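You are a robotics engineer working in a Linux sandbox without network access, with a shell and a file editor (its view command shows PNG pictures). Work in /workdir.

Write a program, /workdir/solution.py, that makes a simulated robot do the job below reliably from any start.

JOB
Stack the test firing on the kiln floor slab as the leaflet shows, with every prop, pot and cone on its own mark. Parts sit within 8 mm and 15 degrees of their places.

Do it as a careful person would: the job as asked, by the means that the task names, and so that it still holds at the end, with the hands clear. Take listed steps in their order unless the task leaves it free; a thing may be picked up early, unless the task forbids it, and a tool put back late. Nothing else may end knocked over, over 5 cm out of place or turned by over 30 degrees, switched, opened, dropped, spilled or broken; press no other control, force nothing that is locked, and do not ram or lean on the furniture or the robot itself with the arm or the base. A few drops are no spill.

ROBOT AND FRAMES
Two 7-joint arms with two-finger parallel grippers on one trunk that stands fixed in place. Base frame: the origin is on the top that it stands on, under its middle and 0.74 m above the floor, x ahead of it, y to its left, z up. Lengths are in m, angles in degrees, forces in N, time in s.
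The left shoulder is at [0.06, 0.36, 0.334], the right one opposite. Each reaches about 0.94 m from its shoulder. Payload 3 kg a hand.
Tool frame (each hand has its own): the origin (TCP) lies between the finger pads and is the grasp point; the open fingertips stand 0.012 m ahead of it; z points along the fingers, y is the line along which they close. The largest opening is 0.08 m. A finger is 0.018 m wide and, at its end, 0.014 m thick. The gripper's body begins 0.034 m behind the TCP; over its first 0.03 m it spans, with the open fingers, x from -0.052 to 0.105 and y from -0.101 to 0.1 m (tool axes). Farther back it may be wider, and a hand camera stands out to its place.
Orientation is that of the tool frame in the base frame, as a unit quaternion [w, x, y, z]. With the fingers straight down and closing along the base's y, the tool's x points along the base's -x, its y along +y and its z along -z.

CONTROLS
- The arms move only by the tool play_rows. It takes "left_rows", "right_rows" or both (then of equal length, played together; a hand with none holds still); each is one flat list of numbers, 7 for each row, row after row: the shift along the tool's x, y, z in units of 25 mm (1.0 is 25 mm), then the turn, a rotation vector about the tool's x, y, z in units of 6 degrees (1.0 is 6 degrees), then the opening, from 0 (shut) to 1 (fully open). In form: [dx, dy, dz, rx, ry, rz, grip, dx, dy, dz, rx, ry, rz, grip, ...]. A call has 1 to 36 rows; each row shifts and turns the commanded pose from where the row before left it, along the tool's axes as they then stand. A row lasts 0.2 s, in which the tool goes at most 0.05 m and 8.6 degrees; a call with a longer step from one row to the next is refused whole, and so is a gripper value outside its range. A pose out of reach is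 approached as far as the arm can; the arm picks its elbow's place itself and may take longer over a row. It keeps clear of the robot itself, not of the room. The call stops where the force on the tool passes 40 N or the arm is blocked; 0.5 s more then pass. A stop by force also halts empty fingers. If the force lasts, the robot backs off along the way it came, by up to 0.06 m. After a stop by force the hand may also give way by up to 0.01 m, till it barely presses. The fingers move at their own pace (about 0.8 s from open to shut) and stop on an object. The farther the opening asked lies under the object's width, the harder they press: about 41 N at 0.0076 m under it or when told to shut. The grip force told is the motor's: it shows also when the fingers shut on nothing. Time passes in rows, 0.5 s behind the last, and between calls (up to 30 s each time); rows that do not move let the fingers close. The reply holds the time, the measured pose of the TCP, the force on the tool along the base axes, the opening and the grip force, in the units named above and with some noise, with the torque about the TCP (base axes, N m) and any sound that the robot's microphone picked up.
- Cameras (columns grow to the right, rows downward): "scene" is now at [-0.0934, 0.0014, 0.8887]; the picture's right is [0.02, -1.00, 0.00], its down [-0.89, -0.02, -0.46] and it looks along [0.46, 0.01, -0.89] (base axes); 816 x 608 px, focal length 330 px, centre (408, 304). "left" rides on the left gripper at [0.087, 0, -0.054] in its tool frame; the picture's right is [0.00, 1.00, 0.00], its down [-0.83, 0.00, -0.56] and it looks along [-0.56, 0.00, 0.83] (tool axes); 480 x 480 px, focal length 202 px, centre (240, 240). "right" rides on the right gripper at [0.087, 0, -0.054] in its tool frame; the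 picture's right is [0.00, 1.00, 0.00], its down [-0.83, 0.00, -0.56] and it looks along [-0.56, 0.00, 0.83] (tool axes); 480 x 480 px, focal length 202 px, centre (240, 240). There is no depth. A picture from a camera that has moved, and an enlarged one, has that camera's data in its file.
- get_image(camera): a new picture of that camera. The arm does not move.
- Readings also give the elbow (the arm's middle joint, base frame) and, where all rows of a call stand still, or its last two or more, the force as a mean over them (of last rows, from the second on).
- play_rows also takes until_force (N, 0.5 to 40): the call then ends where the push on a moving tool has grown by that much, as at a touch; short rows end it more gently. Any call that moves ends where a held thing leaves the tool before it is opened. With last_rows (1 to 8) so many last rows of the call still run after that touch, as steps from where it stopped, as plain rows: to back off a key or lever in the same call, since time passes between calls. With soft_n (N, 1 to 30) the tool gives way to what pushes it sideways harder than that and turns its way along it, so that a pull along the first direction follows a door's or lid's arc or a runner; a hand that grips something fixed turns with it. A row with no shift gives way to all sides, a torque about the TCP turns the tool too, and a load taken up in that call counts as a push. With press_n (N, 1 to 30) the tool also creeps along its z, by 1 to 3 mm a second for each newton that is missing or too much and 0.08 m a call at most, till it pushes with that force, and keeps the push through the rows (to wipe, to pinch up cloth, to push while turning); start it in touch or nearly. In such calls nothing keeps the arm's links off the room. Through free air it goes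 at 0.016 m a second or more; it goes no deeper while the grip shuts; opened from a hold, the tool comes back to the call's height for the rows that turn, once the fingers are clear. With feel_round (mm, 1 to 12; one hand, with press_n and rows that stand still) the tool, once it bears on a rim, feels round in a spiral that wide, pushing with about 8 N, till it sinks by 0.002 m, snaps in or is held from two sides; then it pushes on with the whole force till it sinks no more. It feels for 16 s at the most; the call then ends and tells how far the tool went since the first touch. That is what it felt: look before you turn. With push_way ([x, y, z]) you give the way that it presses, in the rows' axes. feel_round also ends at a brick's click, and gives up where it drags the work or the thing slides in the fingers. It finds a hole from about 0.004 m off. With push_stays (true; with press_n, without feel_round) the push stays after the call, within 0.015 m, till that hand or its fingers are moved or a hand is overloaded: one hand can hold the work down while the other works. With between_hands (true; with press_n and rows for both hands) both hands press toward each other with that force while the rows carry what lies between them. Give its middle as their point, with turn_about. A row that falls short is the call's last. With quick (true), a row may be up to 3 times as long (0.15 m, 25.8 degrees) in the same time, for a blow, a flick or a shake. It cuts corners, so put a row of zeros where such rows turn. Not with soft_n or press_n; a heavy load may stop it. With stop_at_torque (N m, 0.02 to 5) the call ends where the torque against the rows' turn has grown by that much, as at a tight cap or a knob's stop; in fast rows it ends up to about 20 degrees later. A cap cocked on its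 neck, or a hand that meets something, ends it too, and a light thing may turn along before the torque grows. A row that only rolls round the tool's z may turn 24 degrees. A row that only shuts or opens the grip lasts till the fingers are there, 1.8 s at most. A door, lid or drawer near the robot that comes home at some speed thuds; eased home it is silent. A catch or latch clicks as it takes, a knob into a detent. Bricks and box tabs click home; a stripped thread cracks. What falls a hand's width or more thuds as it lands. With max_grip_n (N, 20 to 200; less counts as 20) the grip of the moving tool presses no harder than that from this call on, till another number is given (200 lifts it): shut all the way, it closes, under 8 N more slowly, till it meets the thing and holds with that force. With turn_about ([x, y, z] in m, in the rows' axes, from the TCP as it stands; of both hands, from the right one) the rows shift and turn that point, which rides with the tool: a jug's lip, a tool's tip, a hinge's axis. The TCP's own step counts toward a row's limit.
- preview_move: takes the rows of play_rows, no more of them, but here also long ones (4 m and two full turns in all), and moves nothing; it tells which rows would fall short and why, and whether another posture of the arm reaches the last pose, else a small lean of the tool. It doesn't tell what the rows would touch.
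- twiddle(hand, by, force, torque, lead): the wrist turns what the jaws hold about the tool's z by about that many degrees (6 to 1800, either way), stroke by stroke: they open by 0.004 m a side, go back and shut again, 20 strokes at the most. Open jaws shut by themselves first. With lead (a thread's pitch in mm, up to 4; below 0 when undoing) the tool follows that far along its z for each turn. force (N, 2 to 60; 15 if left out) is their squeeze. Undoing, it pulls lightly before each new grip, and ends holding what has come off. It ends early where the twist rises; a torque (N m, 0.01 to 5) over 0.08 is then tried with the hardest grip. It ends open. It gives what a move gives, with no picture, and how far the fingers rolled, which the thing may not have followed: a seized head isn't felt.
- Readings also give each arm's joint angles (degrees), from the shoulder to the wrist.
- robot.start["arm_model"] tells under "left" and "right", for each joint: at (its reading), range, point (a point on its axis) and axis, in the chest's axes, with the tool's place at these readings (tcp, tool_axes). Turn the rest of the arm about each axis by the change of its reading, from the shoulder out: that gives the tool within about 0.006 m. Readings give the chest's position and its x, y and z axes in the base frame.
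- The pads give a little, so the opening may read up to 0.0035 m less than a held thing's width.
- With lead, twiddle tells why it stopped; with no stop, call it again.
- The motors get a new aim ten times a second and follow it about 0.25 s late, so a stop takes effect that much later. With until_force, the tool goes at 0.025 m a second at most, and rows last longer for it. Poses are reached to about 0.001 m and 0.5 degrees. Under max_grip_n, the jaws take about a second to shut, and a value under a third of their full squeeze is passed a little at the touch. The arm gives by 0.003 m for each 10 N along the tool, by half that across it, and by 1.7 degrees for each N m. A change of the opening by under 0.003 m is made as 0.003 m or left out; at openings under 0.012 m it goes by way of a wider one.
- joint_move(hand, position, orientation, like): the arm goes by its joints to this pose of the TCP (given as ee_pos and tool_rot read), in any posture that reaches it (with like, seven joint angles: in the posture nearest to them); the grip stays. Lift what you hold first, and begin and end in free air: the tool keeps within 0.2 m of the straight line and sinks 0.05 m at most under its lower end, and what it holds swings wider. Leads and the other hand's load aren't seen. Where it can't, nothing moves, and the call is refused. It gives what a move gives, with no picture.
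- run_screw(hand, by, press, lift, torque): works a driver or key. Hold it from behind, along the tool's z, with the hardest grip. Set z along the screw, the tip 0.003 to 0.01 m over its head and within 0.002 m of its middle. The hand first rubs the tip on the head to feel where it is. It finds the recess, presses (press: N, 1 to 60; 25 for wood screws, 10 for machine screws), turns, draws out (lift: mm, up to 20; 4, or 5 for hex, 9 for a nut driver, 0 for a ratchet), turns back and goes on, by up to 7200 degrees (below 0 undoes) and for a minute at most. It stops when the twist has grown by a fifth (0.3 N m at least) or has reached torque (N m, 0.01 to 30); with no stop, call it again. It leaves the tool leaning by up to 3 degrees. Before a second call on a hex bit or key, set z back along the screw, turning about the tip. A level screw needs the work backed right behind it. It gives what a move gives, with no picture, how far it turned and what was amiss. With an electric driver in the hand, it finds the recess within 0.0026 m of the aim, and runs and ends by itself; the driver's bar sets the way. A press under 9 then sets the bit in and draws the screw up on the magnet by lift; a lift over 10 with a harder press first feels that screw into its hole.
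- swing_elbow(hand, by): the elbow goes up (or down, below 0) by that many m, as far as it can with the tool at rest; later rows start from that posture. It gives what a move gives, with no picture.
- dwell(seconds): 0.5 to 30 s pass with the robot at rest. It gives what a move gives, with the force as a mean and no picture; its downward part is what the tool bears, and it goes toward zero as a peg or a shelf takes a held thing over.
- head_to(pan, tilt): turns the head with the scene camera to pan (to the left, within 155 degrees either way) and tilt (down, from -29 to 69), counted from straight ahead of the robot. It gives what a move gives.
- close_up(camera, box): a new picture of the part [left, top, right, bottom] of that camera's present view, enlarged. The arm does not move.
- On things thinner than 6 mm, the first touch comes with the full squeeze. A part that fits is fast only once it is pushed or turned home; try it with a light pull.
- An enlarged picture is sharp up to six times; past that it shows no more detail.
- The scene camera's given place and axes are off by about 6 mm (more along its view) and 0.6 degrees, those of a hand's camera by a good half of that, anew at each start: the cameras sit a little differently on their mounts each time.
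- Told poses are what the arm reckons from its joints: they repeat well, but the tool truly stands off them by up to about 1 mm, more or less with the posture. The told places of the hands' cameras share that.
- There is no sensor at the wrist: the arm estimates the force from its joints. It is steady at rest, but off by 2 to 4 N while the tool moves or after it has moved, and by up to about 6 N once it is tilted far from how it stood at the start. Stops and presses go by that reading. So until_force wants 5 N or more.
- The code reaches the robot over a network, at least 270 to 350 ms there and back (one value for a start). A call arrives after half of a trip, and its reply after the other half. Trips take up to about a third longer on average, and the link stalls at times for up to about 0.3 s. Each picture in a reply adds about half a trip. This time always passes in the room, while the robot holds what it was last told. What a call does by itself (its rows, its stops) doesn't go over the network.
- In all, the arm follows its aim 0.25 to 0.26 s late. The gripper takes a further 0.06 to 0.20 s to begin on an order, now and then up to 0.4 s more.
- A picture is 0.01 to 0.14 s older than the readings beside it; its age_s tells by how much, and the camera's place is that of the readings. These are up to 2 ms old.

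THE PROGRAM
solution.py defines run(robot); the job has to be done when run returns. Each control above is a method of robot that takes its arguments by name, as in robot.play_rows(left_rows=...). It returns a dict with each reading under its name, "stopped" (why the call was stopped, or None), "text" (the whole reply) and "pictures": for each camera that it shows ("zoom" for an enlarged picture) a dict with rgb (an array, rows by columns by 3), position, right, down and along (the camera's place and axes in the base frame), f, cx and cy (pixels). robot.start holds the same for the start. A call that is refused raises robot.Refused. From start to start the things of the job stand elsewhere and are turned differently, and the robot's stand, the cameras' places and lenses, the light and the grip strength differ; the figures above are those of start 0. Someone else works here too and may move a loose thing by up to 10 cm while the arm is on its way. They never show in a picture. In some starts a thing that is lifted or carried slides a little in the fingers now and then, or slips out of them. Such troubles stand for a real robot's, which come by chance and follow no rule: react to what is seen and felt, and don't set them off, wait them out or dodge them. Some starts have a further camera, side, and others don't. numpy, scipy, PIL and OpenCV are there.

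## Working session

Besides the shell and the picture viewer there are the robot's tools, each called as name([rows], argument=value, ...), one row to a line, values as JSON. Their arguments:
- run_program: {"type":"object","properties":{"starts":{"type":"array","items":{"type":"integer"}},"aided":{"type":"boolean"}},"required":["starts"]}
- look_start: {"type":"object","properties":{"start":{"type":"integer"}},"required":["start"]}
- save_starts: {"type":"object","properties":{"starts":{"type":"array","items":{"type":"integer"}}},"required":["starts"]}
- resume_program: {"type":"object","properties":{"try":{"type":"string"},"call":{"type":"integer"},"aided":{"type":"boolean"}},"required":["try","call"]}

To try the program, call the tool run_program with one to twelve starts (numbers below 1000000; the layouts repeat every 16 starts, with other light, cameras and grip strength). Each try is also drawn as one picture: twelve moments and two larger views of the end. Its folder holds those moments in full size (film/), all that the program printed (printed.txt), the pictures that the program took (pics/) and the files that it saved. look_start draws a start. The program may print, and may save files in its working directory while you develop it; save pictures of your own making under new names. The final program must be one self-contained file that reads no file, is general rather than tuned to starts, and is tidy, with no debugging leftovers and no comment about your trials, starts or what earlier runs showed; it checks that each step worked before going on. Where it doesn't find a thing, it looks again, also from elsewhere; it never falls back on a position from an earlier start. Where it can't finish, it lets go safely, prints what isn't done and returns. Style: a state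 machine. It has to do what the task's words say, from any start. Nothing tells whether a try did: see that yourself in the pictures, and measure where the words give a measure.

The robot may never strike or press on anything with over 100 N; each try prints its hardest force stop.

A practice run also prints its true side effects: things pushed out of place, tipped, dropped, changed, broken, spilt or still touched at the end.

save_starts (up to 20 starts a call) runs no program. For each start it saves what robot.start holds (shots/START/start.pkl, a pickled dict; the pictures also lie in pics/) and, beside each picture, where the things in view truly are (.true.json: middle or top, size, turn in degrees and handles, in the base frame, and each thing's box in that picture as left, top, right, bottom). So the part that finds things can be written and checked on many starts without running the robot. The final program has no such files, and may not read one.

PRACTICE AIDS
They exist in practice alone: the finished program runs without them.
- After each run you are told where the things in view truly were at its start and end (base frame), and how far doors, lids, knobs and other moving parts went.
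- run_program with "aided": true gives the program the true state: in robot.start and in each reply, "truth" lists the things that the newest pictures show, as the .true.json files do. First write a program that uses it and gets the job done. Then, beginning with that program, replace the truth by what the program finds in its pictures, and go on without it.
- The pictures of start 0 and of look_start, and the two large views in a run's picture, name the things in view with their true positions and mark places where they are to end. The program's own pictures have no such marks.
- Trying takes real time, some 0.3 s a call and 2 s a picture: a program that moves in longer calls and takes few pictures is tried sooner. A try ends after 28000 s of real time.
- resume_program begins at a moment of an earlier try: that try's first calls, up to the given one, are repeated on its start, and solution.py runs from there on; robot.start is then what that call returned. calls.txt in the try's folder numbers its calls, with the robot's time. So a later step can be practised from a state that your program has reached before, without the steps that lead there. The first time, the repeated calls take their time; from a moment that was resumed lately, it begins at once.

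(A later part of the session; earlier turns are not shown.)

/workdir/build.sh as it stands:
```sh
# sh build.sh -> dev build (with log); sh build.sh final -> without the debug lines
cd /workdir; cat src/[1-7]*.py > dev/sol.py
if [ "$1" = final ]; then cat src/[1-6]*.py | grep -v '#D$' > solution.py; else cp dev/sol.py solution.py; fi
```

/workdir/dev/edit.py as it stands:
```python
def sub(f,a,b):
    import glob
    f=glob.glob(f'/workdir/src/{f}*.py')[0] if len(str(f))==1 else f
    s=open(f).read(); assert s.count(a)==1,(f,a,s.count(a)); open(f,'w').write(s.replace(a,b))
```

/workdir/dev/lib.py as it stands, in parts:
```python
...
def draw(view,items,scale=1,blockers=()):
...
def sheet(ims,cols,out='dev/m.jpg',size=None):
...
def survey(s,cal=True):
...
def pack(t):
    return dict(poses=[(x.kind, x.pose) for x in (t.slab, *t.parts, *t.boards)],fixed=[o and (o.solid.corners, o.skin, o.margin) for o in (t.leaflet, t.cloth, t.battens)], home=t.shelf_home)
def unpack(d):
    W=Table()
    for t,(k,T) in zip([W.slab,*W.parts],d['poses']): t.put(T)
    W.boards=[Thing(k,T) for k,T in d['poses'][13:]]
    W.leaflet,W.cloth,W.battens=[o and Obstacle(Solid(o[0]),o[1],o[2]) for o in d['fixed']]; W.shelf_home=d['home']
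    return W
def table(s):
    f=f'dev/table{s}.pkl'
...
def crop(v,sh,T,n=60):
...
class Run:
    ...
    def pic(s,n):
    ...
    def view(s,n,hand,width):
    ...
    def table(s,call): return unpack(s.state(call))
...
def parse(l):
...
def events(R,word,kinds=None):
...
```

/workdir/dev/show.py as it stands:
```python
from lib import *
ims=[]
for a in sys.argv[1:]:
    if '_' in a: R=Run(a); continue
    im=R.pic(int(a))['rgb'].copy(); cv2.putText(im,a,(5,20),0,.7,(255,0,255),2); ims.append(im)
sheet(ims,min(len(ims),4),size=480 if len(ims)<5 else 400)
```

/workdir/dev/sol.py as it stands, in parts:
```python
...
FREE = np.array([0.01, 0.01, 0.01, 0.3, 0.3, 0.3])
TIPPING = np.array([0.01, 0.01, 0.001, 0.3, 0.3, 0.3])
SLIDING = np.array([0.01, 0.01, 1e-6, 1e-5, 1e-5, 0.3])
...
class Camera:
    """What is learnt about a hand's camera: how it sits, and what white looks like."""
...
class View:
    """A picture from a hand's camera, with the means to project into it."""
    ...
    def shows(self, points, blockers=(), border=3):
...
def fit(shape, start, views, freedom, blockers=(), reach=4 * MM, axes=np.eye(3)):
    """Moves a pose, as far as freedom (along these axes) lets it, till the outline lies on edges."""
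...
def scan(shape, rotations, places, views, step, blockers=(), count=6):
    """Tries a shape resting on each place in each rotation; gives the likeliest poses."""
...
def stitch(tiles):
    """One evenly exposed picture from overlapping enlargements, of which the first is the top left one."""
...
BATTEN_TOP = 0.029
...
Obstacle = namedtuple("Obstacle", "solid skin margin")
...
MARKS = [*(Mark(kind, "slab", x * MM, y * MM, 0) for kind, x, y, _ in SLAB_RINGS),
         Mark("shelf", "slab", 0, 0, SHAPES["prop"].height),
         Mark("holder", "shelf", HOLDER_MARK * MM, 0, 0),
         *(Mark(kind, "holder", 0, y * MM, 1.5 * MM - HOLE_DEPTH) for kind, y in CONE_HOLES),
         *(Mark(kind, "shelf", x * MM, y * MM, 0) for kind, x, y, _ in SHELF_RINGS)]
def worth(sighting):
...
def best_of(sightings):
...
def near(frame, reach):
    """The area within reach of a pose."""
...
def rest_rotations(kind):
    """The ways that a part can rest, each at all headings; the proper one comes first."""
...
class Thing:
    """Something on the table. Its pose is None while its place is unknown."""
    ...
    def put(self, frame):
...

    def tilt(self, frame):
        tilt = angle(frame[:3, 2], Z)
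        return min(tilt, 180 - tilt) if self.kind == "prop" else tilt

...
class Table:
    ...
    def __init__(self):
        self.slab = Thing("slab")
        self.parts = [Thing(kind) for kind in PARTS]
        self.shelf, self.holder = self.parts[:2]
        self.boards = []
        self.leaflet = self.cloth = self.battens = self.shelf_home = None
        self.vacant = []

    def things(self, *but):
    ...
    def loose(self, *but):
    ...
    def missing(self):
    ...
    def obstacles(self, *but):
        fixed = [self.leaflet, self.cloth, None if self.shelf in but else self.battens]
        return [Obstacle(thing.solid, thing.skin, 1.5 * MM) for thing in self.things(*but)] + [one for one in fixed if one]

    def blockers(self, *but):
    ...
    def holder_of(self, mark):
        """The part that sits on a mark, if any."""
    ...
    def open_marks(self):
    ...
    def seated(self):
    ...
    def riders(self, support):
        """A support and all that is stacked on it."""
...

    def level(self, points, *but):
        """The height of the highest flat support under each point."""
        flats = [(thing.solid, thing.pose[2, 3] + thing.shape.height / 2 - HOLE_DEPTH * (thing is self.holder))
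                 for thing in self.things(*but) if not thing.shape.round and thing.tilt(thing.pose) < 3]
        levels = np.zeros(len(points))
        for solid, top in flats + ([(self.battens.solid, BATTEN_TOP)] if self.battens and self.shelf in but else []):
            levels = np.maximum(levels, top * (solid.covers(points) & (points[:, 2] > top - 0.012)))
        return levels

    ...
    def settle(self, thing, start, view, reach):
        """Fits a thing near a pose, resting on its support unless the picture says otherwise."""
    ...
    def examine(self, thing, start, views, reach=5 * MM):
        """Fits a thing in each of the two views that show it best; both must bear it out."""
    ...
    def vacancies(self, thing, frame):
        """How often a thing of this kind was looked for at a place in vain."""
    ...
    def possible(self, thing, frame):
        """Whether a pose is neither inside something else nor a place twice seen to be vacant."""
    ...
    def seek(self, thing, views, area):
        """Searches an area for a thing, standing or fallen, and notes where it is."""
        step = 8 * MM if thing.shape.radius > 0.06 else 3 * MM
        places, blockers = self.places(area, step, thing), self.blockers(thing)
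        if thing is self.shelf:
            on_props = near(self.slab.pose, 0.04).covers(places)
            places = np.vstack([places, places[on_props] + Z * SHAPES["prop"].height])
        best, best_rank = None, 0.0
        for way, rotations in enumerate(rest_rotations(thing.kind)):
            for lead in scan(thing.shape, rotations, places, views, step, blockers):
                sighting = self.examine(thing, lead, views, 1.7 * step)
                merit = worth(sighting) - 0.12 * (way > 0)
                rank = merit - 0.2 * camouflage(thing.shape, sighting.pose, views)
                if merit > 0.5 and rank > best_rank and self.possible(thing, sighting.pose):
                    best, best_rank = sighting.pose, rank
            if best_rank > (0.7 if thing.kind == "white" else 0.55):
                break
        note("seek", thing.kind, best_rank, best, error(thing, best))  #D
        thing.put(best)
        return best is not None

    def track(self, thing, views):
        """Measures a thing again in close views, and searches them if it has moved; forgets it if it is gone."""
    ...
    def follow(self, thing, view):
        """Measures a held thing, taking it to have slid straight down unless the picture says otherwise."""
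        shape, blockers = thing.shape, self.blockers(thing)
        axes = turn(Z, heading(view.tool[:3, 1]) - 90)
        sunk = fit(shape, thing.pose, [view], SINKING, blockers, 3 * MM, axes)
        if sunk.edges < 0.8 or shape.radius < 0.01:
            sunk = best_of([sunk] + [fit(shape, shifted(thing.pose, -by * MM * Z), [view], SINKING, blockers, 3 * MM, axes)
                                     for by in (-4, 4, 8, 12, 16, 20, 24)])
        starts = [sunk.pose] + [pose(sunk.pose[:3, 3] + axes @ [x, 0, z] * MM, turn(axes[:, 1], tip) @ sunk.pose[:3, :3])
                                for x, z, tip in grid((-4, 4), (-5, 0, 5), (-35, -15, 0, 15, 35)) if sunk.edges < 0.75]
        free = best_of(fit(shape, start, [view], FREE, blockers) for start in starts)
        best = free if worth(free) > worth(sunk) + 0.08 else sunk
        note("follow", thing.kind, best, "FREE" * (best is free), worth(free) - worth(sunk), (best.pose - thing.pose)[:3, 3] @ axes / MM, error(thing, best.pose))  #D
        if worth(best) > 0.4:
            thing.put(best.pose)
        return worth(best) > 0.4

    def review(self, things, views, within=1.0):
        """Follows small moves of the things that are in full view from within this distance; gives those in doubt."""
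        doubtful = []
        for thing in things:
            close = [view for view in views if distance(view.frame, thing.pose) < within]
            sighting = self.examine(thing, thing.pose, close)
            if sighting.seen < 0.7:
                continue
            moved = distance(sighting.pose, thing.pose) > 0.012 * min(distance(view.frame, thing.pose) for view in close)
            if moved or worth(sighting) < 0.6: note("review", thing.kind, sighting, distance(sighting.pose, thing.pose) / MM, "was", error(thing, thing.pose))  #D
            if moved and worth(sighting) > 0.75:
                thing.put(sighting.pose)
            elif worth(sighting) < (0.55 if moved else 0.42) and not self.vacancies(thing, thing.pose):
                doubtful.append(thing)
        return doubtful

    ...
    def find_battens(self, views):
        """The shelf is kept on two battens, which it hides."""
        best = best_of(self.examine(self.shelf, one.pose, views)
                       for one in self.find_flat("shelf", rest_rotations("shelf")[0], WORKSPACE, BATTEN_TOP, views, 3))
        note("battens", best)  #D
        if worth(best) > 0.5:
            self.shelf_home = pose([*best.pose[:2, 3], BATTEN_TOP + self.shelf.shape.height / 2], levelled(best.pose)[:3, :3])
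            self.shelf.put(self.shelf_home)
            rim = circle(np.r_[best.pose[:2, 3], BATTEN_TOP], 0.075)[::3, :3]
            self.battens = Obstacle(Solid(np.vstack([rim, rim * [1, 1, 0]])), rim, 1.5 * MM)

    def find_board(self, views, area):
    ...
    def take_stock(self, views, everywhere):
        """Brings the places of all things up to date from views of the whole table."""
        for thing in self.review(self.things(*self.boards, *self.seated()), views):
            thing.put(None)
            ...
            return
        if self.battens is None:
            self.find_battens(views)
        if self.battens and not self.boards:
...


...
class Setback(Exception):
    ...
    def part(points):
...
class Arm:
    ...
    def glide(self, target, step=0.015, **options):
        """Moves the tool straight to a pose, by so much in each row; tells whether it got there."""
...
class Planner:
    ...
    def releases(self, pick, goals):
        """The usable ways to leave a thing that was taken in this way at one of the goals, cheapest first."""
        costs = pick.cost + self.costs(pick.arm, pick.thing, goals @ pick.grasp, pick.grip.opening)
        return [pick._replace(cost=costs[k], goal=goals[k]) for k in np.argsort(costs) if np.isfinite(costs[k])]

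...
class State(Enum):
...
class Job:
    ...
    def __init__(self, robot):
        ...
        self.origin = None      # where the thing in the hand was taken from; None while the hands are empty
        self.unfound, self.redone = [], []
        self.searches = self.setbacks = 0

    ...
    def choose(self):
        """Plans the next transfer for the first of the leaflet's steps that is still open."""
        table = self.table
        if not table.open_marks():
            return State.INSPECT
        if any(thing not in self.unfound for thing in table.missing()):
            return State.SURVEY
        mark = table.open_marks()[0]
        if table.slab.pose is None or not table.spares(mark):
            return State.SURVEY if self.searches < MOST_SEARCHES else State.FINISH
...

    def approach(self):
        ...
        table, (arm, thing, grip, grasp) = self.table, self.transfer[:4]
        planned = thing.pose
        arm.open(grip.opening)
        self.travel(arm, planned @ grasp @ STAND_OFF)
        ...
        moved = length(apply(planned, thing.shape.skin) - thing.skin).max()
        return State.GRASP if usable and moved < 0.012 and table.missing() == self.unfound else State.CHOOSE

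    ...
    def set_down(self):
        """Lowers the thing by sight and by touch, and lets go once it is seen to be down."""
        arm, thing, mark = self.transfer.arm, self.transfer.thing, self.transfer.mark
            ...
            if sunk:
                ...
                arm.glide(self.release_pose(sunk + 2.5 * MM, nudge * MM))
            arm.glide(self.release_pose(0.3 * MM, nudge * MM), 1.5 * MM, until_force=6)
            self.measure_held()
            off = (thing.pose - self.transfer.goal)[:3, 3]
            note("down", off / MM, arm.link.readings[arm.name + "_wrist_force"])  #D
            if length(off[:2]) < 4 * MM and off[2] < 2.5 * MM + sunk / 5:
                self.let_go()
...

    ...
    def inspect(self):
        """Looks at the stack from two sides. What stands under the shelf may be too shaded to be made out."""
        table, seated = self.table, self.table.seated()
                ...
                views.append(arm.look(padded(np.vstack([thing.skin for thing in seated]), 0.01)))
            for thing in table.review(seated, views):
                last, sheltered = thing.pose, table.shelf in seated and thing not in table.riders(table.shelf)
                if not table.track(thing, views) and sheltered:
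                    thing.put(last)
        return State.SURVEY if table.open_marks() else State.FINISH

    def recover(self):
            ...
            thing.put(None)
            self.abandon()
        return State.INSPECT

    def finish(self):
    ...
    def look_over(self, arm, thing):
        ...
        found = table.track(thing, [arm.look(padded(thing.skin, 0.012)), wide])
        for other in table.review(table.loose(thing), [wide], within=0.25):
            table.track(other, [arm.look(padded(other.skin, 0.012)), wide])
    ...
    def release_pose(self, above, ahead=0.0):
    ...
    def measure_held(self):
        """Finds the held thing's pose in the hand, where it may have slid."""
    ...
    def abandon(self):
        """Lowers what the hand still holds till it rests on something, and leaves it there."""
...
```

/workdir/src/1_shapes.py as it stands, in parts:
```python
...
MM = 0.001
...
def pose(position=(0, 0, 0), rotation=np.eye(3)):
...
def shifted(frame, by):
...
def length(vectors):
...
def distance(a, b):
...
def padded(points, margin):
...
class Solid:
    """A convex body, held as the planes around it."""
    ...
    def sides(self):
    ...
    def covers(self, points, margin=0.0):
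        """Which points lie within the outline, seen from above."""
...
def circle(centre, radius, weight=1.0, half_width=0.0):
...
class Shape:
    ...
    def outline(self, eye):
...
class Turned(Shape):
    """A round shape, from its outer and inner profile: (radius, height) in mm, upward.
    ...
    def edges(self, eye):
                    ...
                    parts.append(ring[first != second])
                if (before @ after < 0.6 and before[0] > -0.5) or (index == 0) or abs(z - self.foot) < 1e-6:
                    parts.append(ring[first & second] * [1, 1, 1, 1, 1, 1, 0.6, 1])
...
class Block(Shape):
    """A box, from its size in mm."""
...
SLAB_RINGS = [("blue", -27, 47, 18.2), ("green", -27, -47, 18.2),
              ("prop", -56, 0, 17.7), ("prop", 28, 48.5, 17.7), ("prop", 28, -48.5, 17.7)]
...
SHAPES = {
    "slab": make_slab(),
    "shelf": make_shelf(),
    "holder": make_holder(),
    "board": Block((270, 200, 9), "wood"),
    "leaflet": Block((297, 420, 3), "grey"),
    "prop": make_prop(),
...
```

View /workdir/dev/m.jpg

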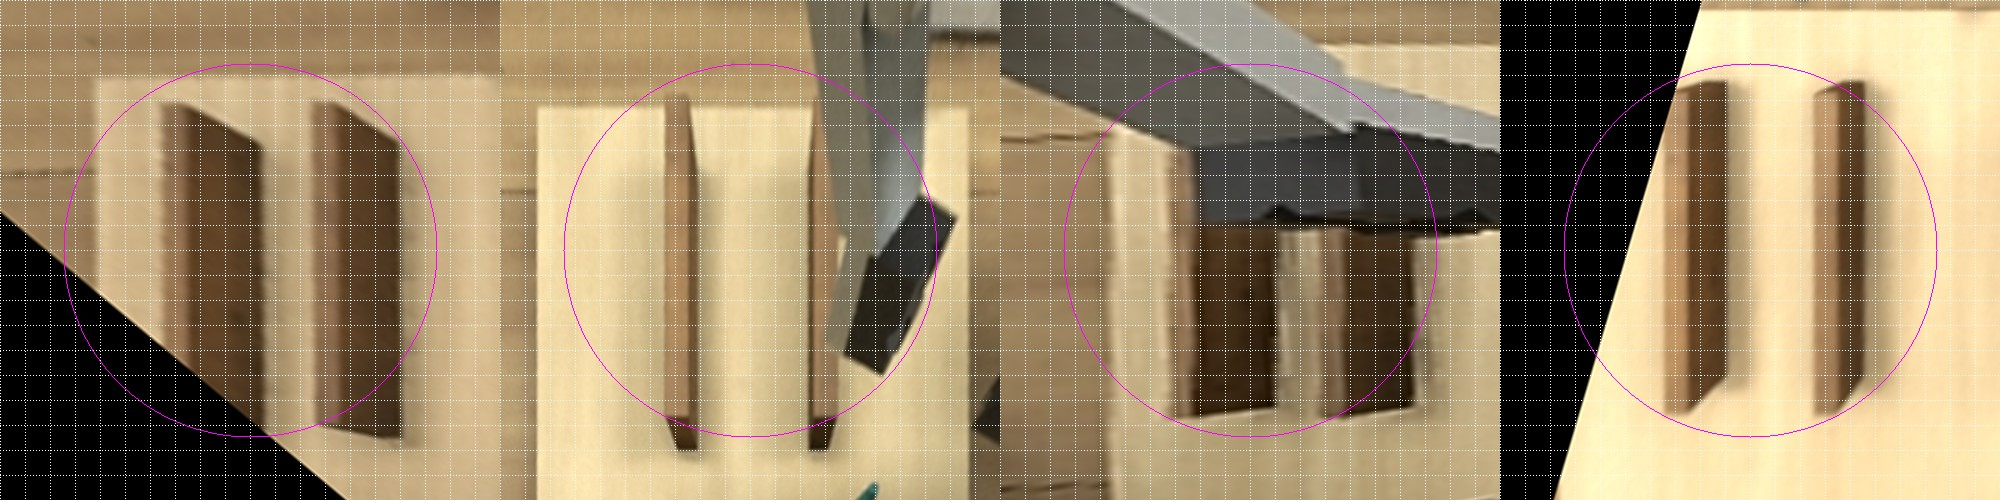

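```bash
cd /workdir && cat > /tmp/e.py <<'E'
import sys; sys.path.insert(0,'/workdir/dev')
from edit import sub
sub(1,'''    "leaflet": Block(''','''    "batten": Block((136, 10, 20), "wood"),
    "leaflet": Block(''')
sub(3,'''        self.boards = []
        self.leaflet = self.cloth = self.battens = self.shelf_home = None
''','''        self.boards, self.battens = [], []
        self.leaflet = self.cloth = self.shelf_home = None
''')
sub(3,'''[self.leaflet, self.cloth, None if self.shelf in but else self.battens]''','''[self.leaflet, self.cloth, *self.battens]''')
sub(3,'''        levels = np.zeros(len(points))
        for solid, top in flats + ([(self.battens.solid, BATTEN_TOP)] if self.battens and self.shelf in but else []):
''','''        if self.shelf in but and self.battens:
            flats.append((near(self.shelf_home, 0.06), BATTEN_TOP))
            flats += [(near(self.slab.pose, 0.06), part.solid.high[2]) for part in self.seated() if part.kind == "prop"]
        levels = np.zeros(len(points))
        for solid, top in flats:
''')
sub(3,'''        if thing is self.shelf:
            on_props = near(self.slab.pose, 0.04).covers(places)
            places = np.vstack([places, places[on_props] + Z * SHAPES["prop"].height])
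''','')
sub(3,'''            rim = circle(np.r_[best.pose[:2, 3], BATTEN_TOP], 0.075)[::3, :3]
            self.battens = Obstacle(Solid(np.vstack([rim, rim * [1, 1, 0]])), rim, 1.5 * MM)
''','''            self.battens = [Thing("batten", self.shelf_home @ pose([0, y, -0.014])).obstacle() for y in (-0.03, 0.03)]
''')
sub(3,'''        if self.battens is None:''','''        if not self.battens:''')
sub(3,'''[Obstacle(thing.solid, thing.skin, 1.5 * MM) for thing in self.things(*but)]''','''[thing.obstacle() for thing in self.things(*but)]''')
sub(3,'''    def tilt(self, frame):''','''    def obstacle(self):
        return Obstacle(self.solid, self.skin, 1.5 * MM)

    def tilt(self, frame):''')
sub(3,'''    def level(self, points, *but):''','''    def exposed(self, things):
        """Those of the things that aren't seated in the shade under the shelf."""
        covered = [self.holder_of(mark) for mark in MARKS[:len(SLAB_RINGS)] if self.shelf in self.seated()]
        return [thing for thing in things if thing not in covered]

    def level(self, points, *but):''')
sub(3,'''        """Follows small moves of the things that are in full view from within this distance; gives those in doubt."""''',
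'''        """Of the things that should be in full view from within this distance, those that don't seem to be in their places."""''')
sub(3,'''            if moved and worth(sighting) > 0.75:
                thing.put(sighting.pose)
            elif worth(sighting) < (0.55 if moved else 0.42) and not self.vacancies(thing, thing.pose):
                doubtful.append(thing)
''','''            faint = worth(sighting) < (0.55 if moved else 0.42) and not self.vacancies(thing, thing.pose)
            if faint or (moved and worth(sighting) > 0.75):
                doubtful.append(thing)
''')
sub(3,'''        if sunk.edges < 0.8 or shape.radius < 0.01:''','''        slender = shape.radius < 0.01
        if sunk.edges < 0.8 or slender:''')
sub(3,'''        free = best_of(fit(shape, start, [view], FREE, blockers) for start in starts)
''','''        # A slender thing's lean toward the camera doesn't show in its outline.
        free = best_of(fit(shape, start, [view], FREE, blockers) for start in starts if not slender)
''')
sub(5,'''pick.thing, goals @ pick.grasp, pick.grip.opening)''','''pick.thing, shifted(goals @ pick.grasp, 2 * MM * Z), pick.grip.opening)''')
sub(6,'''        self.unfound, self.redone = [], []
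''','''        self.inspected = MARKS  # the marks that were open at the last inspection; None after a setback
        self.unfound, self.redone = [], []
''')
sub(6,'''        table = self.table
        if not table.open_marks():
            return State.INSPECT
        if any(thing not in self.unfound for thing in table.missing()):
            return State.SURVEY
        mark = table.open_marks()[0]
''','''        table, marks = self.table, self.table.open_marks()
        if marks != self.inspected and (not marks or marks[0].kind == "shelf"):
            return State.INSPECT
        if not marks:
            return State.FINISH
        if any(thing not in self.unfound for thing in table.missing()):
            return State.SURVEY
        mark = marks[0]
''')
sub(6,'''        planned = thing.pose
''','''        planned, marks = thing.pose, table.open_marks()
''')
sub(6,'''        return State.GRASP if usable and moved < 0.012 and table.missing() == self.unfound else State.CHOOSE''',
'''        unchanged = moved < 0.012 and table.missing() == self.unfound and table.open_marks() == marks
        return State.GRASP if usable and unchanged else State.CHOOSE''')
sub(6,'''            arm.glide(self.release_pose(0.3 * MM, nudge * MM), 1.5 * MM, until_force=6)
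            self.measure_held()
            off = (thing.pose - self.transfer.goal)[:3, 3]
''','''            arm.glide(self.release_pose(0.3 * MM, nudge * MM), 1.5 * MM, until_force=6)
            off = (arm.tool - self.release_pose(0))[:3, 3]
''')
sub(6,'''            if length(off[:2]) < 4 * MM and off[2] < 2.5 * MM + sunk / 5:''','''            if length(off[:2]) < 4.5 * MM and off[2] < 3 * MM + sunk / 5:''')
sub(6,'''and lets go once it is seen to be down.''','''and lets go once it is down.''')
sub(6,'''        """Looks at the stack from two sides. What stands under the shelf may be too shaded to be made out."""''','''        """Looks at the stack from two sides: before the shelf covers it, after a setback, and at the end."""''')
sub(6,'''            for thing in table.review(seated, views):
                last, sheltered = thing.pose, table.shelf in seated and thing not in table.riders(table.shelf)
                if not table.track(thing, views) and sheltered:
                    thing.put(last)
        return State.SURVEY if table.open_marks() else State.FINISH
''','''            for thing in seated[::-1]:
                if table.review(table.exposed([thing]), views):
                    table.track(thing, views)
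        troubled, self.inspected = self.inspected is None, table.open_marks()
        return State.SURVEY if troubled and self.inspected else State.CHOOSE
''')
sub(6,'''            self.abandon()
        return State.INSPECT''','''            self.abandon()
        self.inspected = None
        return State.INSPECT''')
sub(6,'''table.review(table.loose(thing), [wide], within=0.25)''','''table.review(table.exposed(table.loose(thing)), [wide], within=0.25)''')
sub(7,'''for o in (t.leaflet, t.cloth, t.battens)]''','''for o in (t.leaflet, t.cloth, None)]''')
sub('/workdir/dev/lib.py','''for o in (t.leaflet, t.cloth, t.battens)]''','''for o in (t.leaflet, t.cloth, None)]''')
sub('/workdir/dev/lib.py','''W.shelf_home=d['home']
''','''W.shelf_home=d['home']
    W.battens=[Thing("batten", W.shelf_home @ pose([0, y, -0.014])).obstacle() for y in (-0.03, 0.03) if W.shelf_home is not None]
''')
E
python3 /tmp/e.py && sh build.sh && (python3 dev/t9.py 0 14 > /tmp/a.txt & python3 dev/t9.py 5 6 > /tmp/b.txt; wait; cat /tmp/a.txt /tmp/b.txt | cut -c1-150 | grep -E "shelf|NO|spot|rror"); grep -h -E " seek " runs/013_start{3,19,10,0,4}/log.txt | awk '$1>100' | cut -c1-150
```

```text
   <left shelf cost 0.5 pitch 0 at [46.5 0.0 -3.3] open 69 goal (362.8 87.1 82.0 yaw-42 tilt0.0) MARK> 0.13 0.12 0.7 0.0
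   <left shelf cost 0.4 pitch 0 at [46.5 0.0 -3.3] open 69 goal (459.7 -2.8 82.0 yaw-6 tilt0.0) MARK> 0.42 0.12 0.6 0.0
   <left shelf cost 0.4 pitch 0 at [46.5 0.0 -3.3] open 69 goal (470.3 2.1 82.0 yaw-11 tilt0.0) MARK> 0.42 0.12 0.5 0.0
   <left yellow cost 3.7 pitch 0 at [-4.0 -0.0 0.0] open 44 goal (610.7 241.3 26.0 yaw-33 tilt90.0@57) spot> 0.18 0.07 12.4 0.0
   <left yellow cost 3.0 pitch -30 at [-4.0 -0.0 0.0] open 44 goal (473.8 300.6 30.0 yaw-124 tilt0.0) spot> 0.10 0.12 3.0 0.0
   <right prop cost 3.4 pitch 38 at [-4.0 -0.0 13.0] open 38 goal (569.8 -281.0 39.0 yaw-177 tilt0.0) spot> 0.13 0.12 2.9 0.0
   <left shelf cost 0.4 pitch 0 at [46.5 0.0 -3.3] open 69 goal (469.5 -27.2 82.0 yaw-6 tilt0.0) MARK> 0.42 0.12 0.5 0.0
496 c317 p132 seek teal 0.94 (588.1 190.1 37.0 yaw-0 tilt0.0) ERR[-0.9 1.1 0.0] tilt 0
344 c230 p97 seek shelf 0.86 (482.7 -236.1 33.0 yaw-0 tilt0.0) ERR[-1.3 -0.1 -0.0] tilt 0
225 c130 p52 seek prop 0.00 None 
257 c158 p68 seek prop 0.35 (342.3 -194.2 39.0 yaw-0 tilt0.0) ERR[-0.7 -0.2 0.0] tilt 0
579 c375 p159 seek white 0.90 (651.9 169.3 37.0 yaw0 tilt0.0) ERR[-1.1 1.3 -0.0] tilt 0
149 c80 p33 seek green 0.78 (585.3 400.7 16.9 yaw98 tilt85.7@97) ERR[-0.7 -1.3 0.9] tilt 85
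611 c389 p161 seek pink 0.94 (625.6 249.8 37.0 yaw-0 tilt0.0) ERR[-0.4 0.8 -0.0] tilt 0
701 c441 p182 seek red 0.73 (343.6 302.9 15.4 yaw180 tilt82.7@180) ERR[-0.4 -0.1 -0.6] tilt 81
728 c457 p188 seek red 0.68 (545.4 280.2 23.9 yaw60 tilt82.8@62) ERR[0.4 0.2 -1.1] tilt 81
744 c464 p190 seek red 0.66 (545.1 281.8 26.3 yaw60 tilt80.9@62) ERR[0.1 1.8 1.3] tilt 81
```

```bash
cd /workdir && grep -B8 -A3 "seek prop 0.00" runs/013_start0/log.txt | cut -c1-200; grep -E "track prop|review|seek prop" runs/013_start0/log.txt | cut -c1-170; python3 dev/show.py 013_start0 50 51 52
```

```text
218 c124 p49 review green <(311.8 69.3 38.6 yaw-30 tilt0.5) e0.86 c0.98 s1.00> 3.92 was ERR[-0.1 -0.9 -0.5] tilt 0
218 c124 p49 == CHOOSE
218 c124 p49 transfer <right prop cost 0.4 pitch 15 at [0.0 0.0 13.0] open 38 goal (415.4 104.5 48.0 yaw105 tilt0.0) MARK>
218 c124 p49 == APPROACH
221 c125 p49 route right 0.13 0.00
225 c129 p51 track prop <(420.4 -194.4 30.6 yaw-0 tilt2.7) e0.74 c1.00 s1.00> [1.6 1.4 0.6] ERR[1.4 0.6 0.6] tilt 0
225 c129 p51 review prop <(342.5 -193.9 34.9 yaw0 tilt0.8) e0.40 c1.00 s0.97> 4.14 was ERR[-0.4 -0.6 0.0] tilt 0
225 c130 p52 track prop <(342.8 -194.1 39.2 yaw-0 tilt1.0) e0.53 c1.00 s1.00> [0.2 0.5 0.2] ERR[-0.2 -0.1 0.2] tilt 0
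225 c130 p52 seek prop 0.00 None 
225 c130 p52 == CHOOSE
225 c130 p52 == SURVEY
225 c130 p52 route right 0.11 0.00
76 c52 p22 seek prop 0.63 (487.0 -135.1 30.0 yaw0 tilt0.0) ERR[1.0 -0.1 0.0] tilt 0
76 c52 p22 seek prop 0.47 (418.8 -195.8 30.0 yaw0 tilt0.0) ERR[-0.2 -0.8 -0.0] tilt 0
76 c52 p22 seek prop 0.37 (342.6 -194.6 39.0 yaw0 tilt0.0) ERR[-0.4 -0.6 0.0] tilt 0
151 c81 p33 review teal <(576.8 88.0 37.0 yaw0 tilt0.0) e1.00 c1.00 s0.76> 2.32 was ERR[-0.9 0.4 -0.0] tilt 0
151 c81 p33 review white <(652.8 168.5 37.0 yaw0 tilt0.0) e0.86 c0.98 s1.00> 2.23 was ERR[-1.7 1.7 -0.0] tilt 0
191 c107 p42 track prop <(486.4 -134.8 30.0 yaw0 tilt0.0) e0.57 c1.00 s1.00> [-0.6 0.3 -0.0] ERR[0.4 0.2 -0.0] tilt 0
218 c124 p49 track prop <(321.6 125.6 48.0 yaw-60 tilt0.0) e0.84 c1.00 s1.00> [0.8 -0.2 0.0] ERR[-0.4 -0.4 0.0] tilt 0
218 c124 p49 review green <(311.8 69.3 38.6 yaw-30 tilt0.5) e0.86 c0.98 s1.00> 3.92 was ERR[-0.1 -0.9 -0.5] tilt 0
225 c129 p51 track prop <(420.4 -194.4 30.6 yaw-0 tilt2.7) e0.74 c1.00 s1.00> [1.6 1.4 0.6] ERR[1.4 0.6 0.6] tilt 0
225 c129 p51 review prop <(342.5 -193.9 34.9 yaw0 tilt0.8) e0.40 c1.00 s0.97> 4.14 was ERR[-0.4 -0.6 0.0] tilt 0
225 c130 p52 track prop <(342.8 -194.1 39.2 yaw-0 tilt1.0) e0.53 c1.00 s1.00> [0.2 0.5 0.2] ERR[-0.2 -0.1 0.2] tilt 0
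225 c130 p52 seek prop 0.00 None 
257 c158 p68 seek prop 0.35 (342.3 -194.2 39.0 yaw-0 tilt0.0) ERR[-0.7 -0.2 0.0] tilt 0
272 c163 p70 track prop <(419.6 -194.8 30.0 yaw-0 tilt0.0) e0.75 c1.00 s1.00> [-0.8 -0.4 -0.6] ERR[0.6 0.2 -0.0] tilt 0
272 c163 p70 review prop <(342.8 -193.6 39.0 yaw-0 tilt0.0) e0.39 c1.00 s1.00> 0.87 was ERR[-0.7 -0.2 0.0] tilt 0
298 c180 p77 track prop <(414.2 105.4 48.0 yaw90 tilt0.0) e0.81 c1.00 s1.00> [-0.6 0.5 -0.0] ERR[0.2 0.4 0.0] tilt 0
298 c180 p77 review blue <(371.7 143.3 34.2 yaw-75 tilt0.5) e0.77 c0.90 s0.88> 4.38 was ERR[-0.8 0.7 0.0] tilt 0
298 c180 p77 review green <(305.6 71.8 36.2 yaw-30 tilt2.1) e0.90 c1.00 s0.88> 6.35 was ERR[1.2 -2.2 -3.4] tilt 0
306 c185 p79 review blue <(373.1 141.3 38.0 yaw-75 tilt0.0) e0.82 c0.92 s1.00> 4.48 was ERR[-2.3 2.3 -3.8] tilt 0
346 c209 p88 track prop <(342.5 -194.2 39.0 yaw-0 tilt0.0) e0.89 c1.00 s1.00> [0.2 -0.0 -0.0] ERR[-0.5 -0.2 -0.0] tilt 0
370 c225 p95 track prop <(349.3 34.1 48.0 yaw-0 tilt0.0) e0.88 c0.96 s1.00> [-0.0 0.6 -0.0] ERR[0.3 0.1 0.0] tilt 0
370 c225 p95 review green <(310.5 71.5 41.5 yaw-15 tilt0.0) e0.93 c1.00 s1.00> 3.42 was ERR[-1.8 -2.3 -3.1] tilt 0
545 c347 p143 review teal <(414.6 76.5 118.4 yaw-15 tilt0.0) e0.90 c1.00 s0.74> 5.30 was ERR[1.2 1.5 3.5] tilt 0
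655 c423 p179 review white <(396.9 57.4 118.4 yaw30 tilt0.0) e0.75 c1.00 s0.75> 5.75 was ERR[-2.6 -1.2 3.8] tilt 0
695 c447 p188 review teal <(416.6 77.8 118.4 yaw-16 tilt0.0) e0.88 c1.00 s0.76> 1.72 was ERR[-1.4 1.2 -0.6] tilt 0
695 c447 p188 review pink <(377.0 34.2 118.5 yaw-16 tilt1.1) e0.62 c1.00 s0.81> 1.58 was ERR[-0.5 1.6 -0.6] tilt 0
695 c447 p188 review white <(396.7 56.1 118.6 yaw29 tilt2.6) e0.74 c1.00 s0.80> 2.28 was ERR[0.7 2.2 -0.6] tilt 0
744 c477 p199 review white <(395.7 56.8 118.4 yaw30 tilt0.0) e0.79 c0.97 s0.75> 3.03 was ERR[0.7 3.1 -0.6] tilt 0
```

View /workdir/dev/m.jpg

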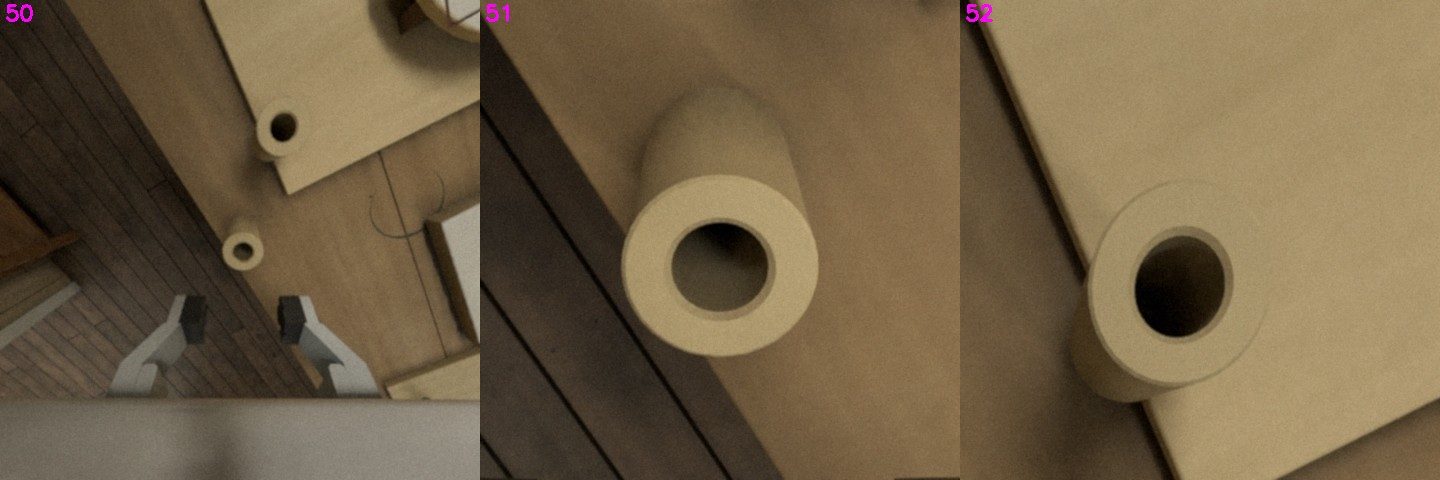

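```bash
cd /workdir && cat >> dev/lib.py <<'E'
def collect(pattern,word,kinds):
    S=[]
    for d in sorted(glob.glob(f'runs/{pattern}')):
        R=Run(d[5:])
        for e in events(R,word,kinds):
            T,err=parse(e['line'])
            if err is not None and length(err)<.006: S.append({**e,'run':d[5:],'T':shifted(T,-err),'tilt':float(e['line'].split()[-1]),'view':R.view(e['p'],e['arm'],e['open'])})
    return S
E
cat > dev/t19.py <<'E'
from lib import *
S=[e for e in collect('013*','track',('prop',)) if e['p']!=138]
def prop(ro,co,ri,ci,wo,wi):
    p=Turned([(ro-co,0),(ro,co),(ro,60-co),(ro-co,60)] if co else [(ro,0),(ro,60)],[(ri+ci,0),(ri,ci),(ri,60-ci),(ri+ci,60)] if ci else [(ri,0),(ri,60)],'wood')
    for (r,z),ring in zip(p.profile,p.rings):
        if z>0: ring[:,6]=wi if r<.01 else wo
    return p
for a in [(13.9,0,7.3,0,3,3),(13.9,0,7.1,0,2,6),(13.9,1,7,1,1.5,3),(13.9,1,7,1,1.5,6),(13.9,.8,7,.8,1.5,6),(13.9,0,7,1,2,6)]:
    sh=prop(*a); r=[]
    for e in S:
        T=pose(e['T'][:3,3]); s=fit(sh,T,[e['view']],SLIDING,reach=3*MM); f=fit(sh,T,[e['view']],TIPPING,reach=3*MM); r.append((s.edges,f.edges,distance(s.pose,T)/MM,(f.pose-T)[2,3]/MM))
    r=np.array(r); print(a,np.sort(r[:,0])[:6],r.mean(0))
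sh=prop(13.9,1,7,1,1.5,6); r=[(fit(sh,pose(e['T'][:3,3]),[e['view']],SLIDING,reach=3*MM),e['view']) for e in S]; r.sort(key=lambda x:x[0].edges)
sheet([draw(v,[(sh,s.pose)],2) for s,v in r[:3]],3,size=660)
E
python3 dev/t19.py
```

```text
(13.9, 0, 7.3, 0, 3, 3) [0.53 0.59 0.7  0.74 0.78 0.79] [ 0.84  0.85  0.58 -0.04]
(13.9, 0, 7.1, 0, 2, 6) [0.61 0.69 0.72 0.75 0.78 0.78] [ 0.85  0.89  0.65 -0.39]
(13.9, 1, 7, 1, 1.5, 3) [0.49 0.6  0.61 0.64 0.69 0.77] [0.82 0.92 0.67 1.21]
(13.9, 1, 7, 1, 1.5, 6) [0.53 0.61 0.63 0.66 0.71 0.78] [0.83 0.92 0.67 1.21]
(13.9, 0.8, 7, 0.8, 1.5, 6) [0.55 0.62 0.67 0.67 0.76 0.81] [0.88 0.92 0.62 1.03]
(13.9, 0, 7, 1, 2, 6) [0.59 0.62 0.71 0.74 0.81 0.82] [ 0.89  0.88  0.59 -0.32]
```

View /workdir/dev/m.jpg

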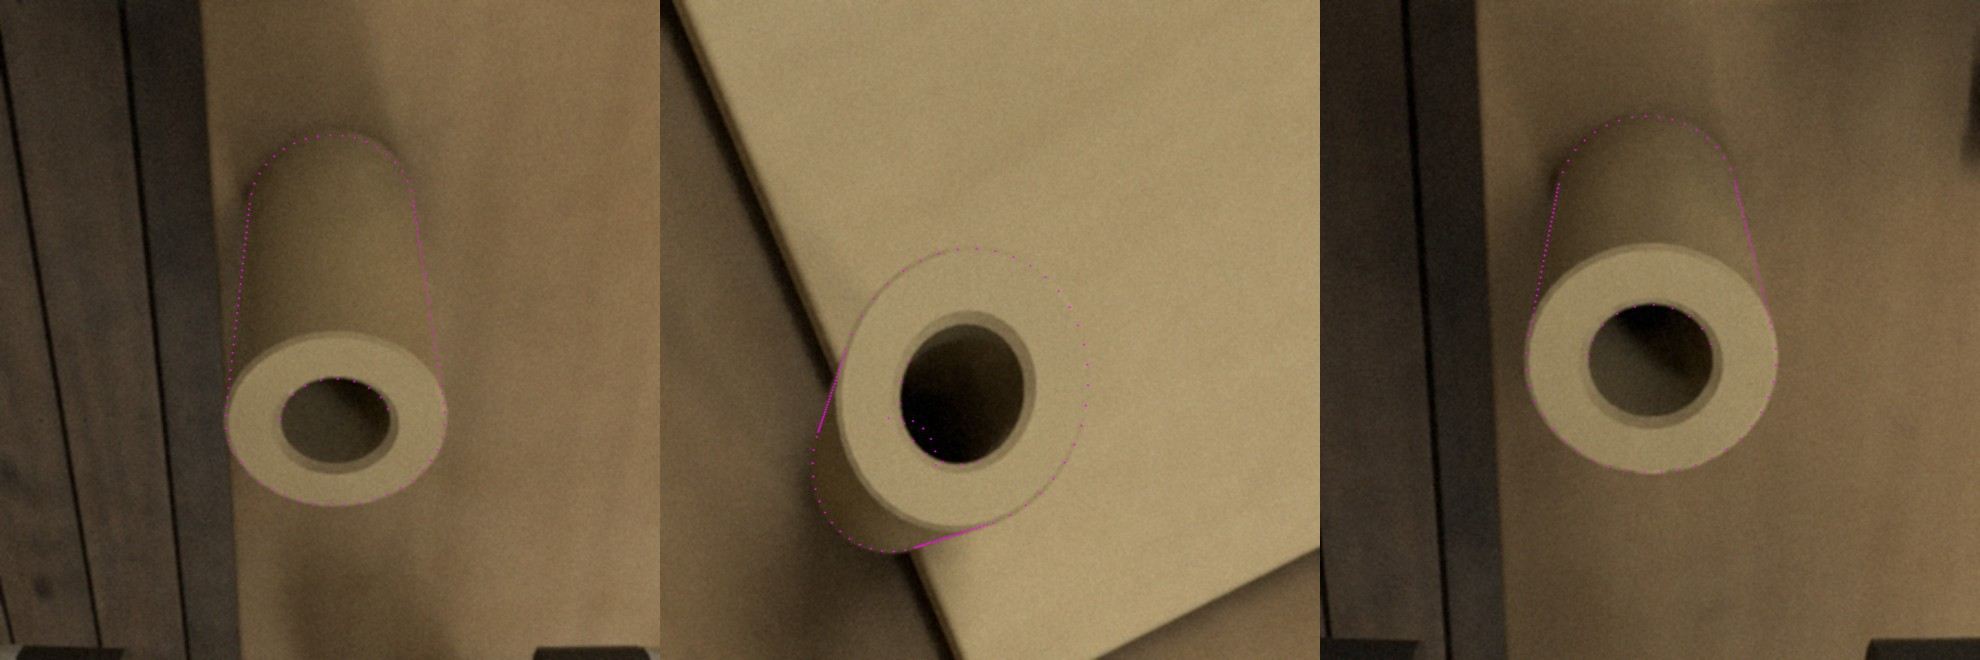

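```bash
cd /workdir && python3 - <<'E'
import sys; sys.path.insert(0,'/workdir/dev')
from edit import sub
sub(1,'before @ after < 0.6 and','before @ after < 0.75 and')
sub('/workdir/dev/t19.py','''[(13.9,0,7.3,0,3,3),(13.9,0,7.1,0,2,6),(13.9,1,7,1,1.5,3),(13.9,1,7,1,1.5,6),(13.9,.8,7,.8,1.5,6),(13.9,0,7,1,2,6)]''','''[(13.9,0,7.3,0,3,3),(14,.8,7,.8,2,4),(14,.8,7,.8,2,6),(14,.8,7,.8,3,6),(13.95,.7,7,.8,2,6),(14,.6,7,.8,2,6),(14,.6,7,.6,2,6),(14,.8,7.1,.8,2,6),(14,.8,6.9,.8,2,6)]''')
sub('/workdir/dev/t19.py','prop(13.9,1,7,1,1.5,6);','prop(14,.8,7,.8,2,6);')
E
sh build.sh; python3 dev/t19.py
```

```text
(13.9, 0, 7.3, 0, 3, 3) [0.53 0.59 0.7  0.74 0.78 0.79] [ 0.84  0.85  0.58 -0.04]
(14, 0.8, 7, 0.8, 2, 4) [0.59 0.67 0.69 0.71 0.78 0.8 ] [0.87 0.89 0.66 0.9 ]
(14, 0.8, 7, 0.8, 2, 6) [0.6  0.68 0.72 0.73 0.79 0.81] [0.87 0.89 0.66 0.88]
(14, 0.8, 7, 0.8, 3, 6) [0.61 0.68 0.68 0.74 0.78 0.8 ] [0.86 0.89 0.67 0.96]
(13.95, 0.7, 7, 0.8, 2, 6) [0.6  0.68 0.72 0.73 0.79 0.79] [0.87 0.89 0.66 0.95]
(14, 0.6, 7, 0.8, 2, 6) [0.63 0.71 0.74 0.75 0.8  0.83] [0.89 0.9  0.65 0.51]
(14, 0.6, 7, 0.6, 2, 6) [0.62 0.69 0.69 0.75 0.79 0.81] [0.88 0.9  0.64 0.8 ]
(14, 0.8, 7.1, 0.8, 2, 6) [0.59 0.68 0.71 0.73 0.79 0.8 ] [0.87 0.88 0.67 0.65]
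(14, 0.8, 6.9, 0.8, 2, 6) [0.61 0.67 0.71 0.72 0.78 0.8 ] [0.87 0.89 0.65 1.08]
```

View /workdir/dev/m.jpg

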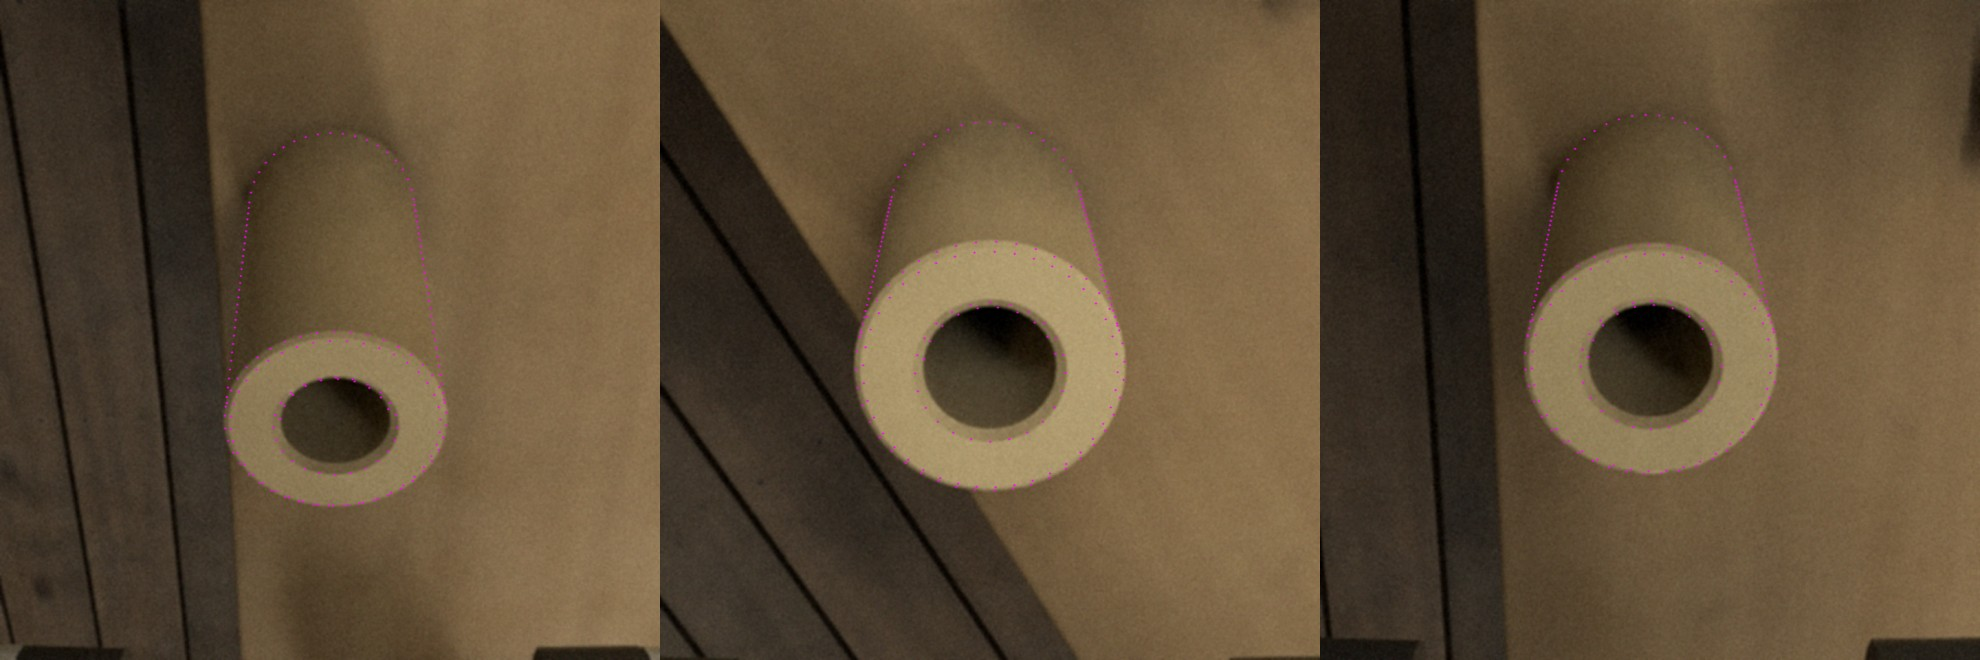

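```bash
cd /workdir && python3 - <<'E'
import sys; sys.path.insert(0,'/workdir/dev')
from edit import sub
sub(1,'before @ after < 0.75 and','before @ after < 0.6 and')
E
sh build.sh; cat >> dev/lib.py <<'E'
def run_survey(R,first=1):
    V=[]
    for k in range(4):
        p=stitch([R.pic(first+4*k+i) for i in range(4)]); c=Camera(); vars(c).update(R.states[-1]['cams'][p['position'][1]<0]); V.append(View(p,c,.08))
    return V
E
cat > dev/t20.py <<'E'
from lib import *
def prop(ri,wo,wi,ws=1):
    p=Turned([(13.9,0),(13.9,60)],[(ri,0),(ri,60)],'wood'); p.rings[2][:,6]=wo; p.rings[3][:,6]=wi; return p
opts=[(7.3,3,3),(7.3,3,6),(7.3,5,8),(7.3,2,6),(7.2,4,12)]
for d in sys.argv[1:]:
    if '_' in d: R=Run(d); V=run_survey(R); W=unpack([s for s in R.states if s['state']=='CHOOSE'][0])
    else: V,_=survey(int(d)); W=table(int(d))
    P=[p for p in W.parts if p.kind=='prop']; extra=Thing('prop')
    busy = Solid(padded(np.vstack([solid.corners for solid in W.blockers()]), 0.11))
    leads=[l for rot in rest_rotations('prop')[:1] for l in scan(extra.shape,rot,W.places(busy,3*MM),V,3*MM,W.blockers(),10)]
    out=[]
    for o in opts:
        sh=prop(*o)
        for p in P+[extra]: p.shape=sh
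        t=[worth(W.examine(p,p.pose,V)) for p in P]; f=[W.examine(extra,l,V) for l in leads]; f=[worth(s) for s in f if W.possible(extra,s.pose)]
        out.append(f'{min(t):.2f}/{max(f,default=0):.2f}')
    print(d,*out,flush=True)
E
python3 dev/t20.py 013_start{0,3,4,9,10,19} 0 1 & python3 dev/t20.py 4 5 6 7 9 10 13 14; wait
```

```text
013_start0 0.57/0.31 0.49/0.42 0.42/0.31 0.49/0.30 0.36/0.47
4 0.82/0.39 0.81/0.39 0.81/0.38 0.80/0.42 0.82/0.43
013_start3 0.86/0.43 0.86/0.41 0.88/0.45 0.85/0.41 0.88/0.42
5 0.83/0.49 0.83/0.48 0.84/0.45 0.82/0.49 0.84/0.47
013_start4 0.83/0.39 0.81/0.35 0.82/0.40 0.80/0.45 0.82/0.47
6 0.83/0.39 0.84/0.40 0.84/0.40 0.83/0.40 0.84/0.42
013_start9 0.81/0.36 0.77/0.37 0.82/0.34 0.76/0.35 0.79/0.35
013_start10 0.84/0.58 0.81/0.50 0.83/0.47 0.79/0.41 0.83/0.44
7 0.67/0.45 0.65/0.39 0.65/0.43 0.66/0.33 0.68/0.40
013_start19 0.76/0.41 0.74/0.40 0.75/0.39 0.71/0.42 0.75/0.40
9 0.81/0.31 0.81/0.31 0.82/0.33 0.79/0.35 0.82/0.44
0 0.58/0.42 0.54/0.39 0.52/0.36 0.56/0.37 0.57/0.34
10 0.82/0.51 0.80/0.43 0.80/0.44 0.79/0.44 0.81/0.44
1 0.78/0.41 0.78/0.40 0.79/0.43 0.76/0.41 0.80/0.43
13 0.81/0.42 0.80/0.40 0.81/0.42 0.78/0.41 0.81/0.41
14 0.79/0.39 0.76/0.42 0.78/0.37 0.74/0.41 0.78/0.38
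```

```bash
cd /workdir && cat > dev/t21.py <<'E'
from lib import *
R=Run('013_start0'); V=run_survey(R); W=unpack([s for s in R.states if s['state']=='CHOOSE'][0]); ims=[]
for p in W.parts[-2:]:
    for v in V:
        if v.shows(p.skin).mean()>.3:
            s=W.settle(p,p.pose,v,5*MM); print(fmt(s),v.faintest); ims.append(crop(v,p.shape,s.pose))
sheet(ims,4,size=400)
E
python3 dev/t21.py
```

```text
<(420.5 -195.8 30.0 yaw0 tilt0.0) e0.88 c1.00 s0.23> 0.014
<(419.0 -195.9 30.0 yaw0 tilt0.0) e0.72 c1.00 s1.00> 0.02323089586570859
<(419.2 -195.6 30.0 yaw-0 tilt0.0) e0.61 c1.00 s1.00> 0.03021930903196335
<(342.7 -194.8 39.0 yaw-0 tilt0.0) e0.51 c1.00 s1.00> 0.02323089586570859
<(342.7 -194.6 39.0 yaw0 tilt0.0) e0.94 c1.00 s0.40> 0.03021930903196335
```

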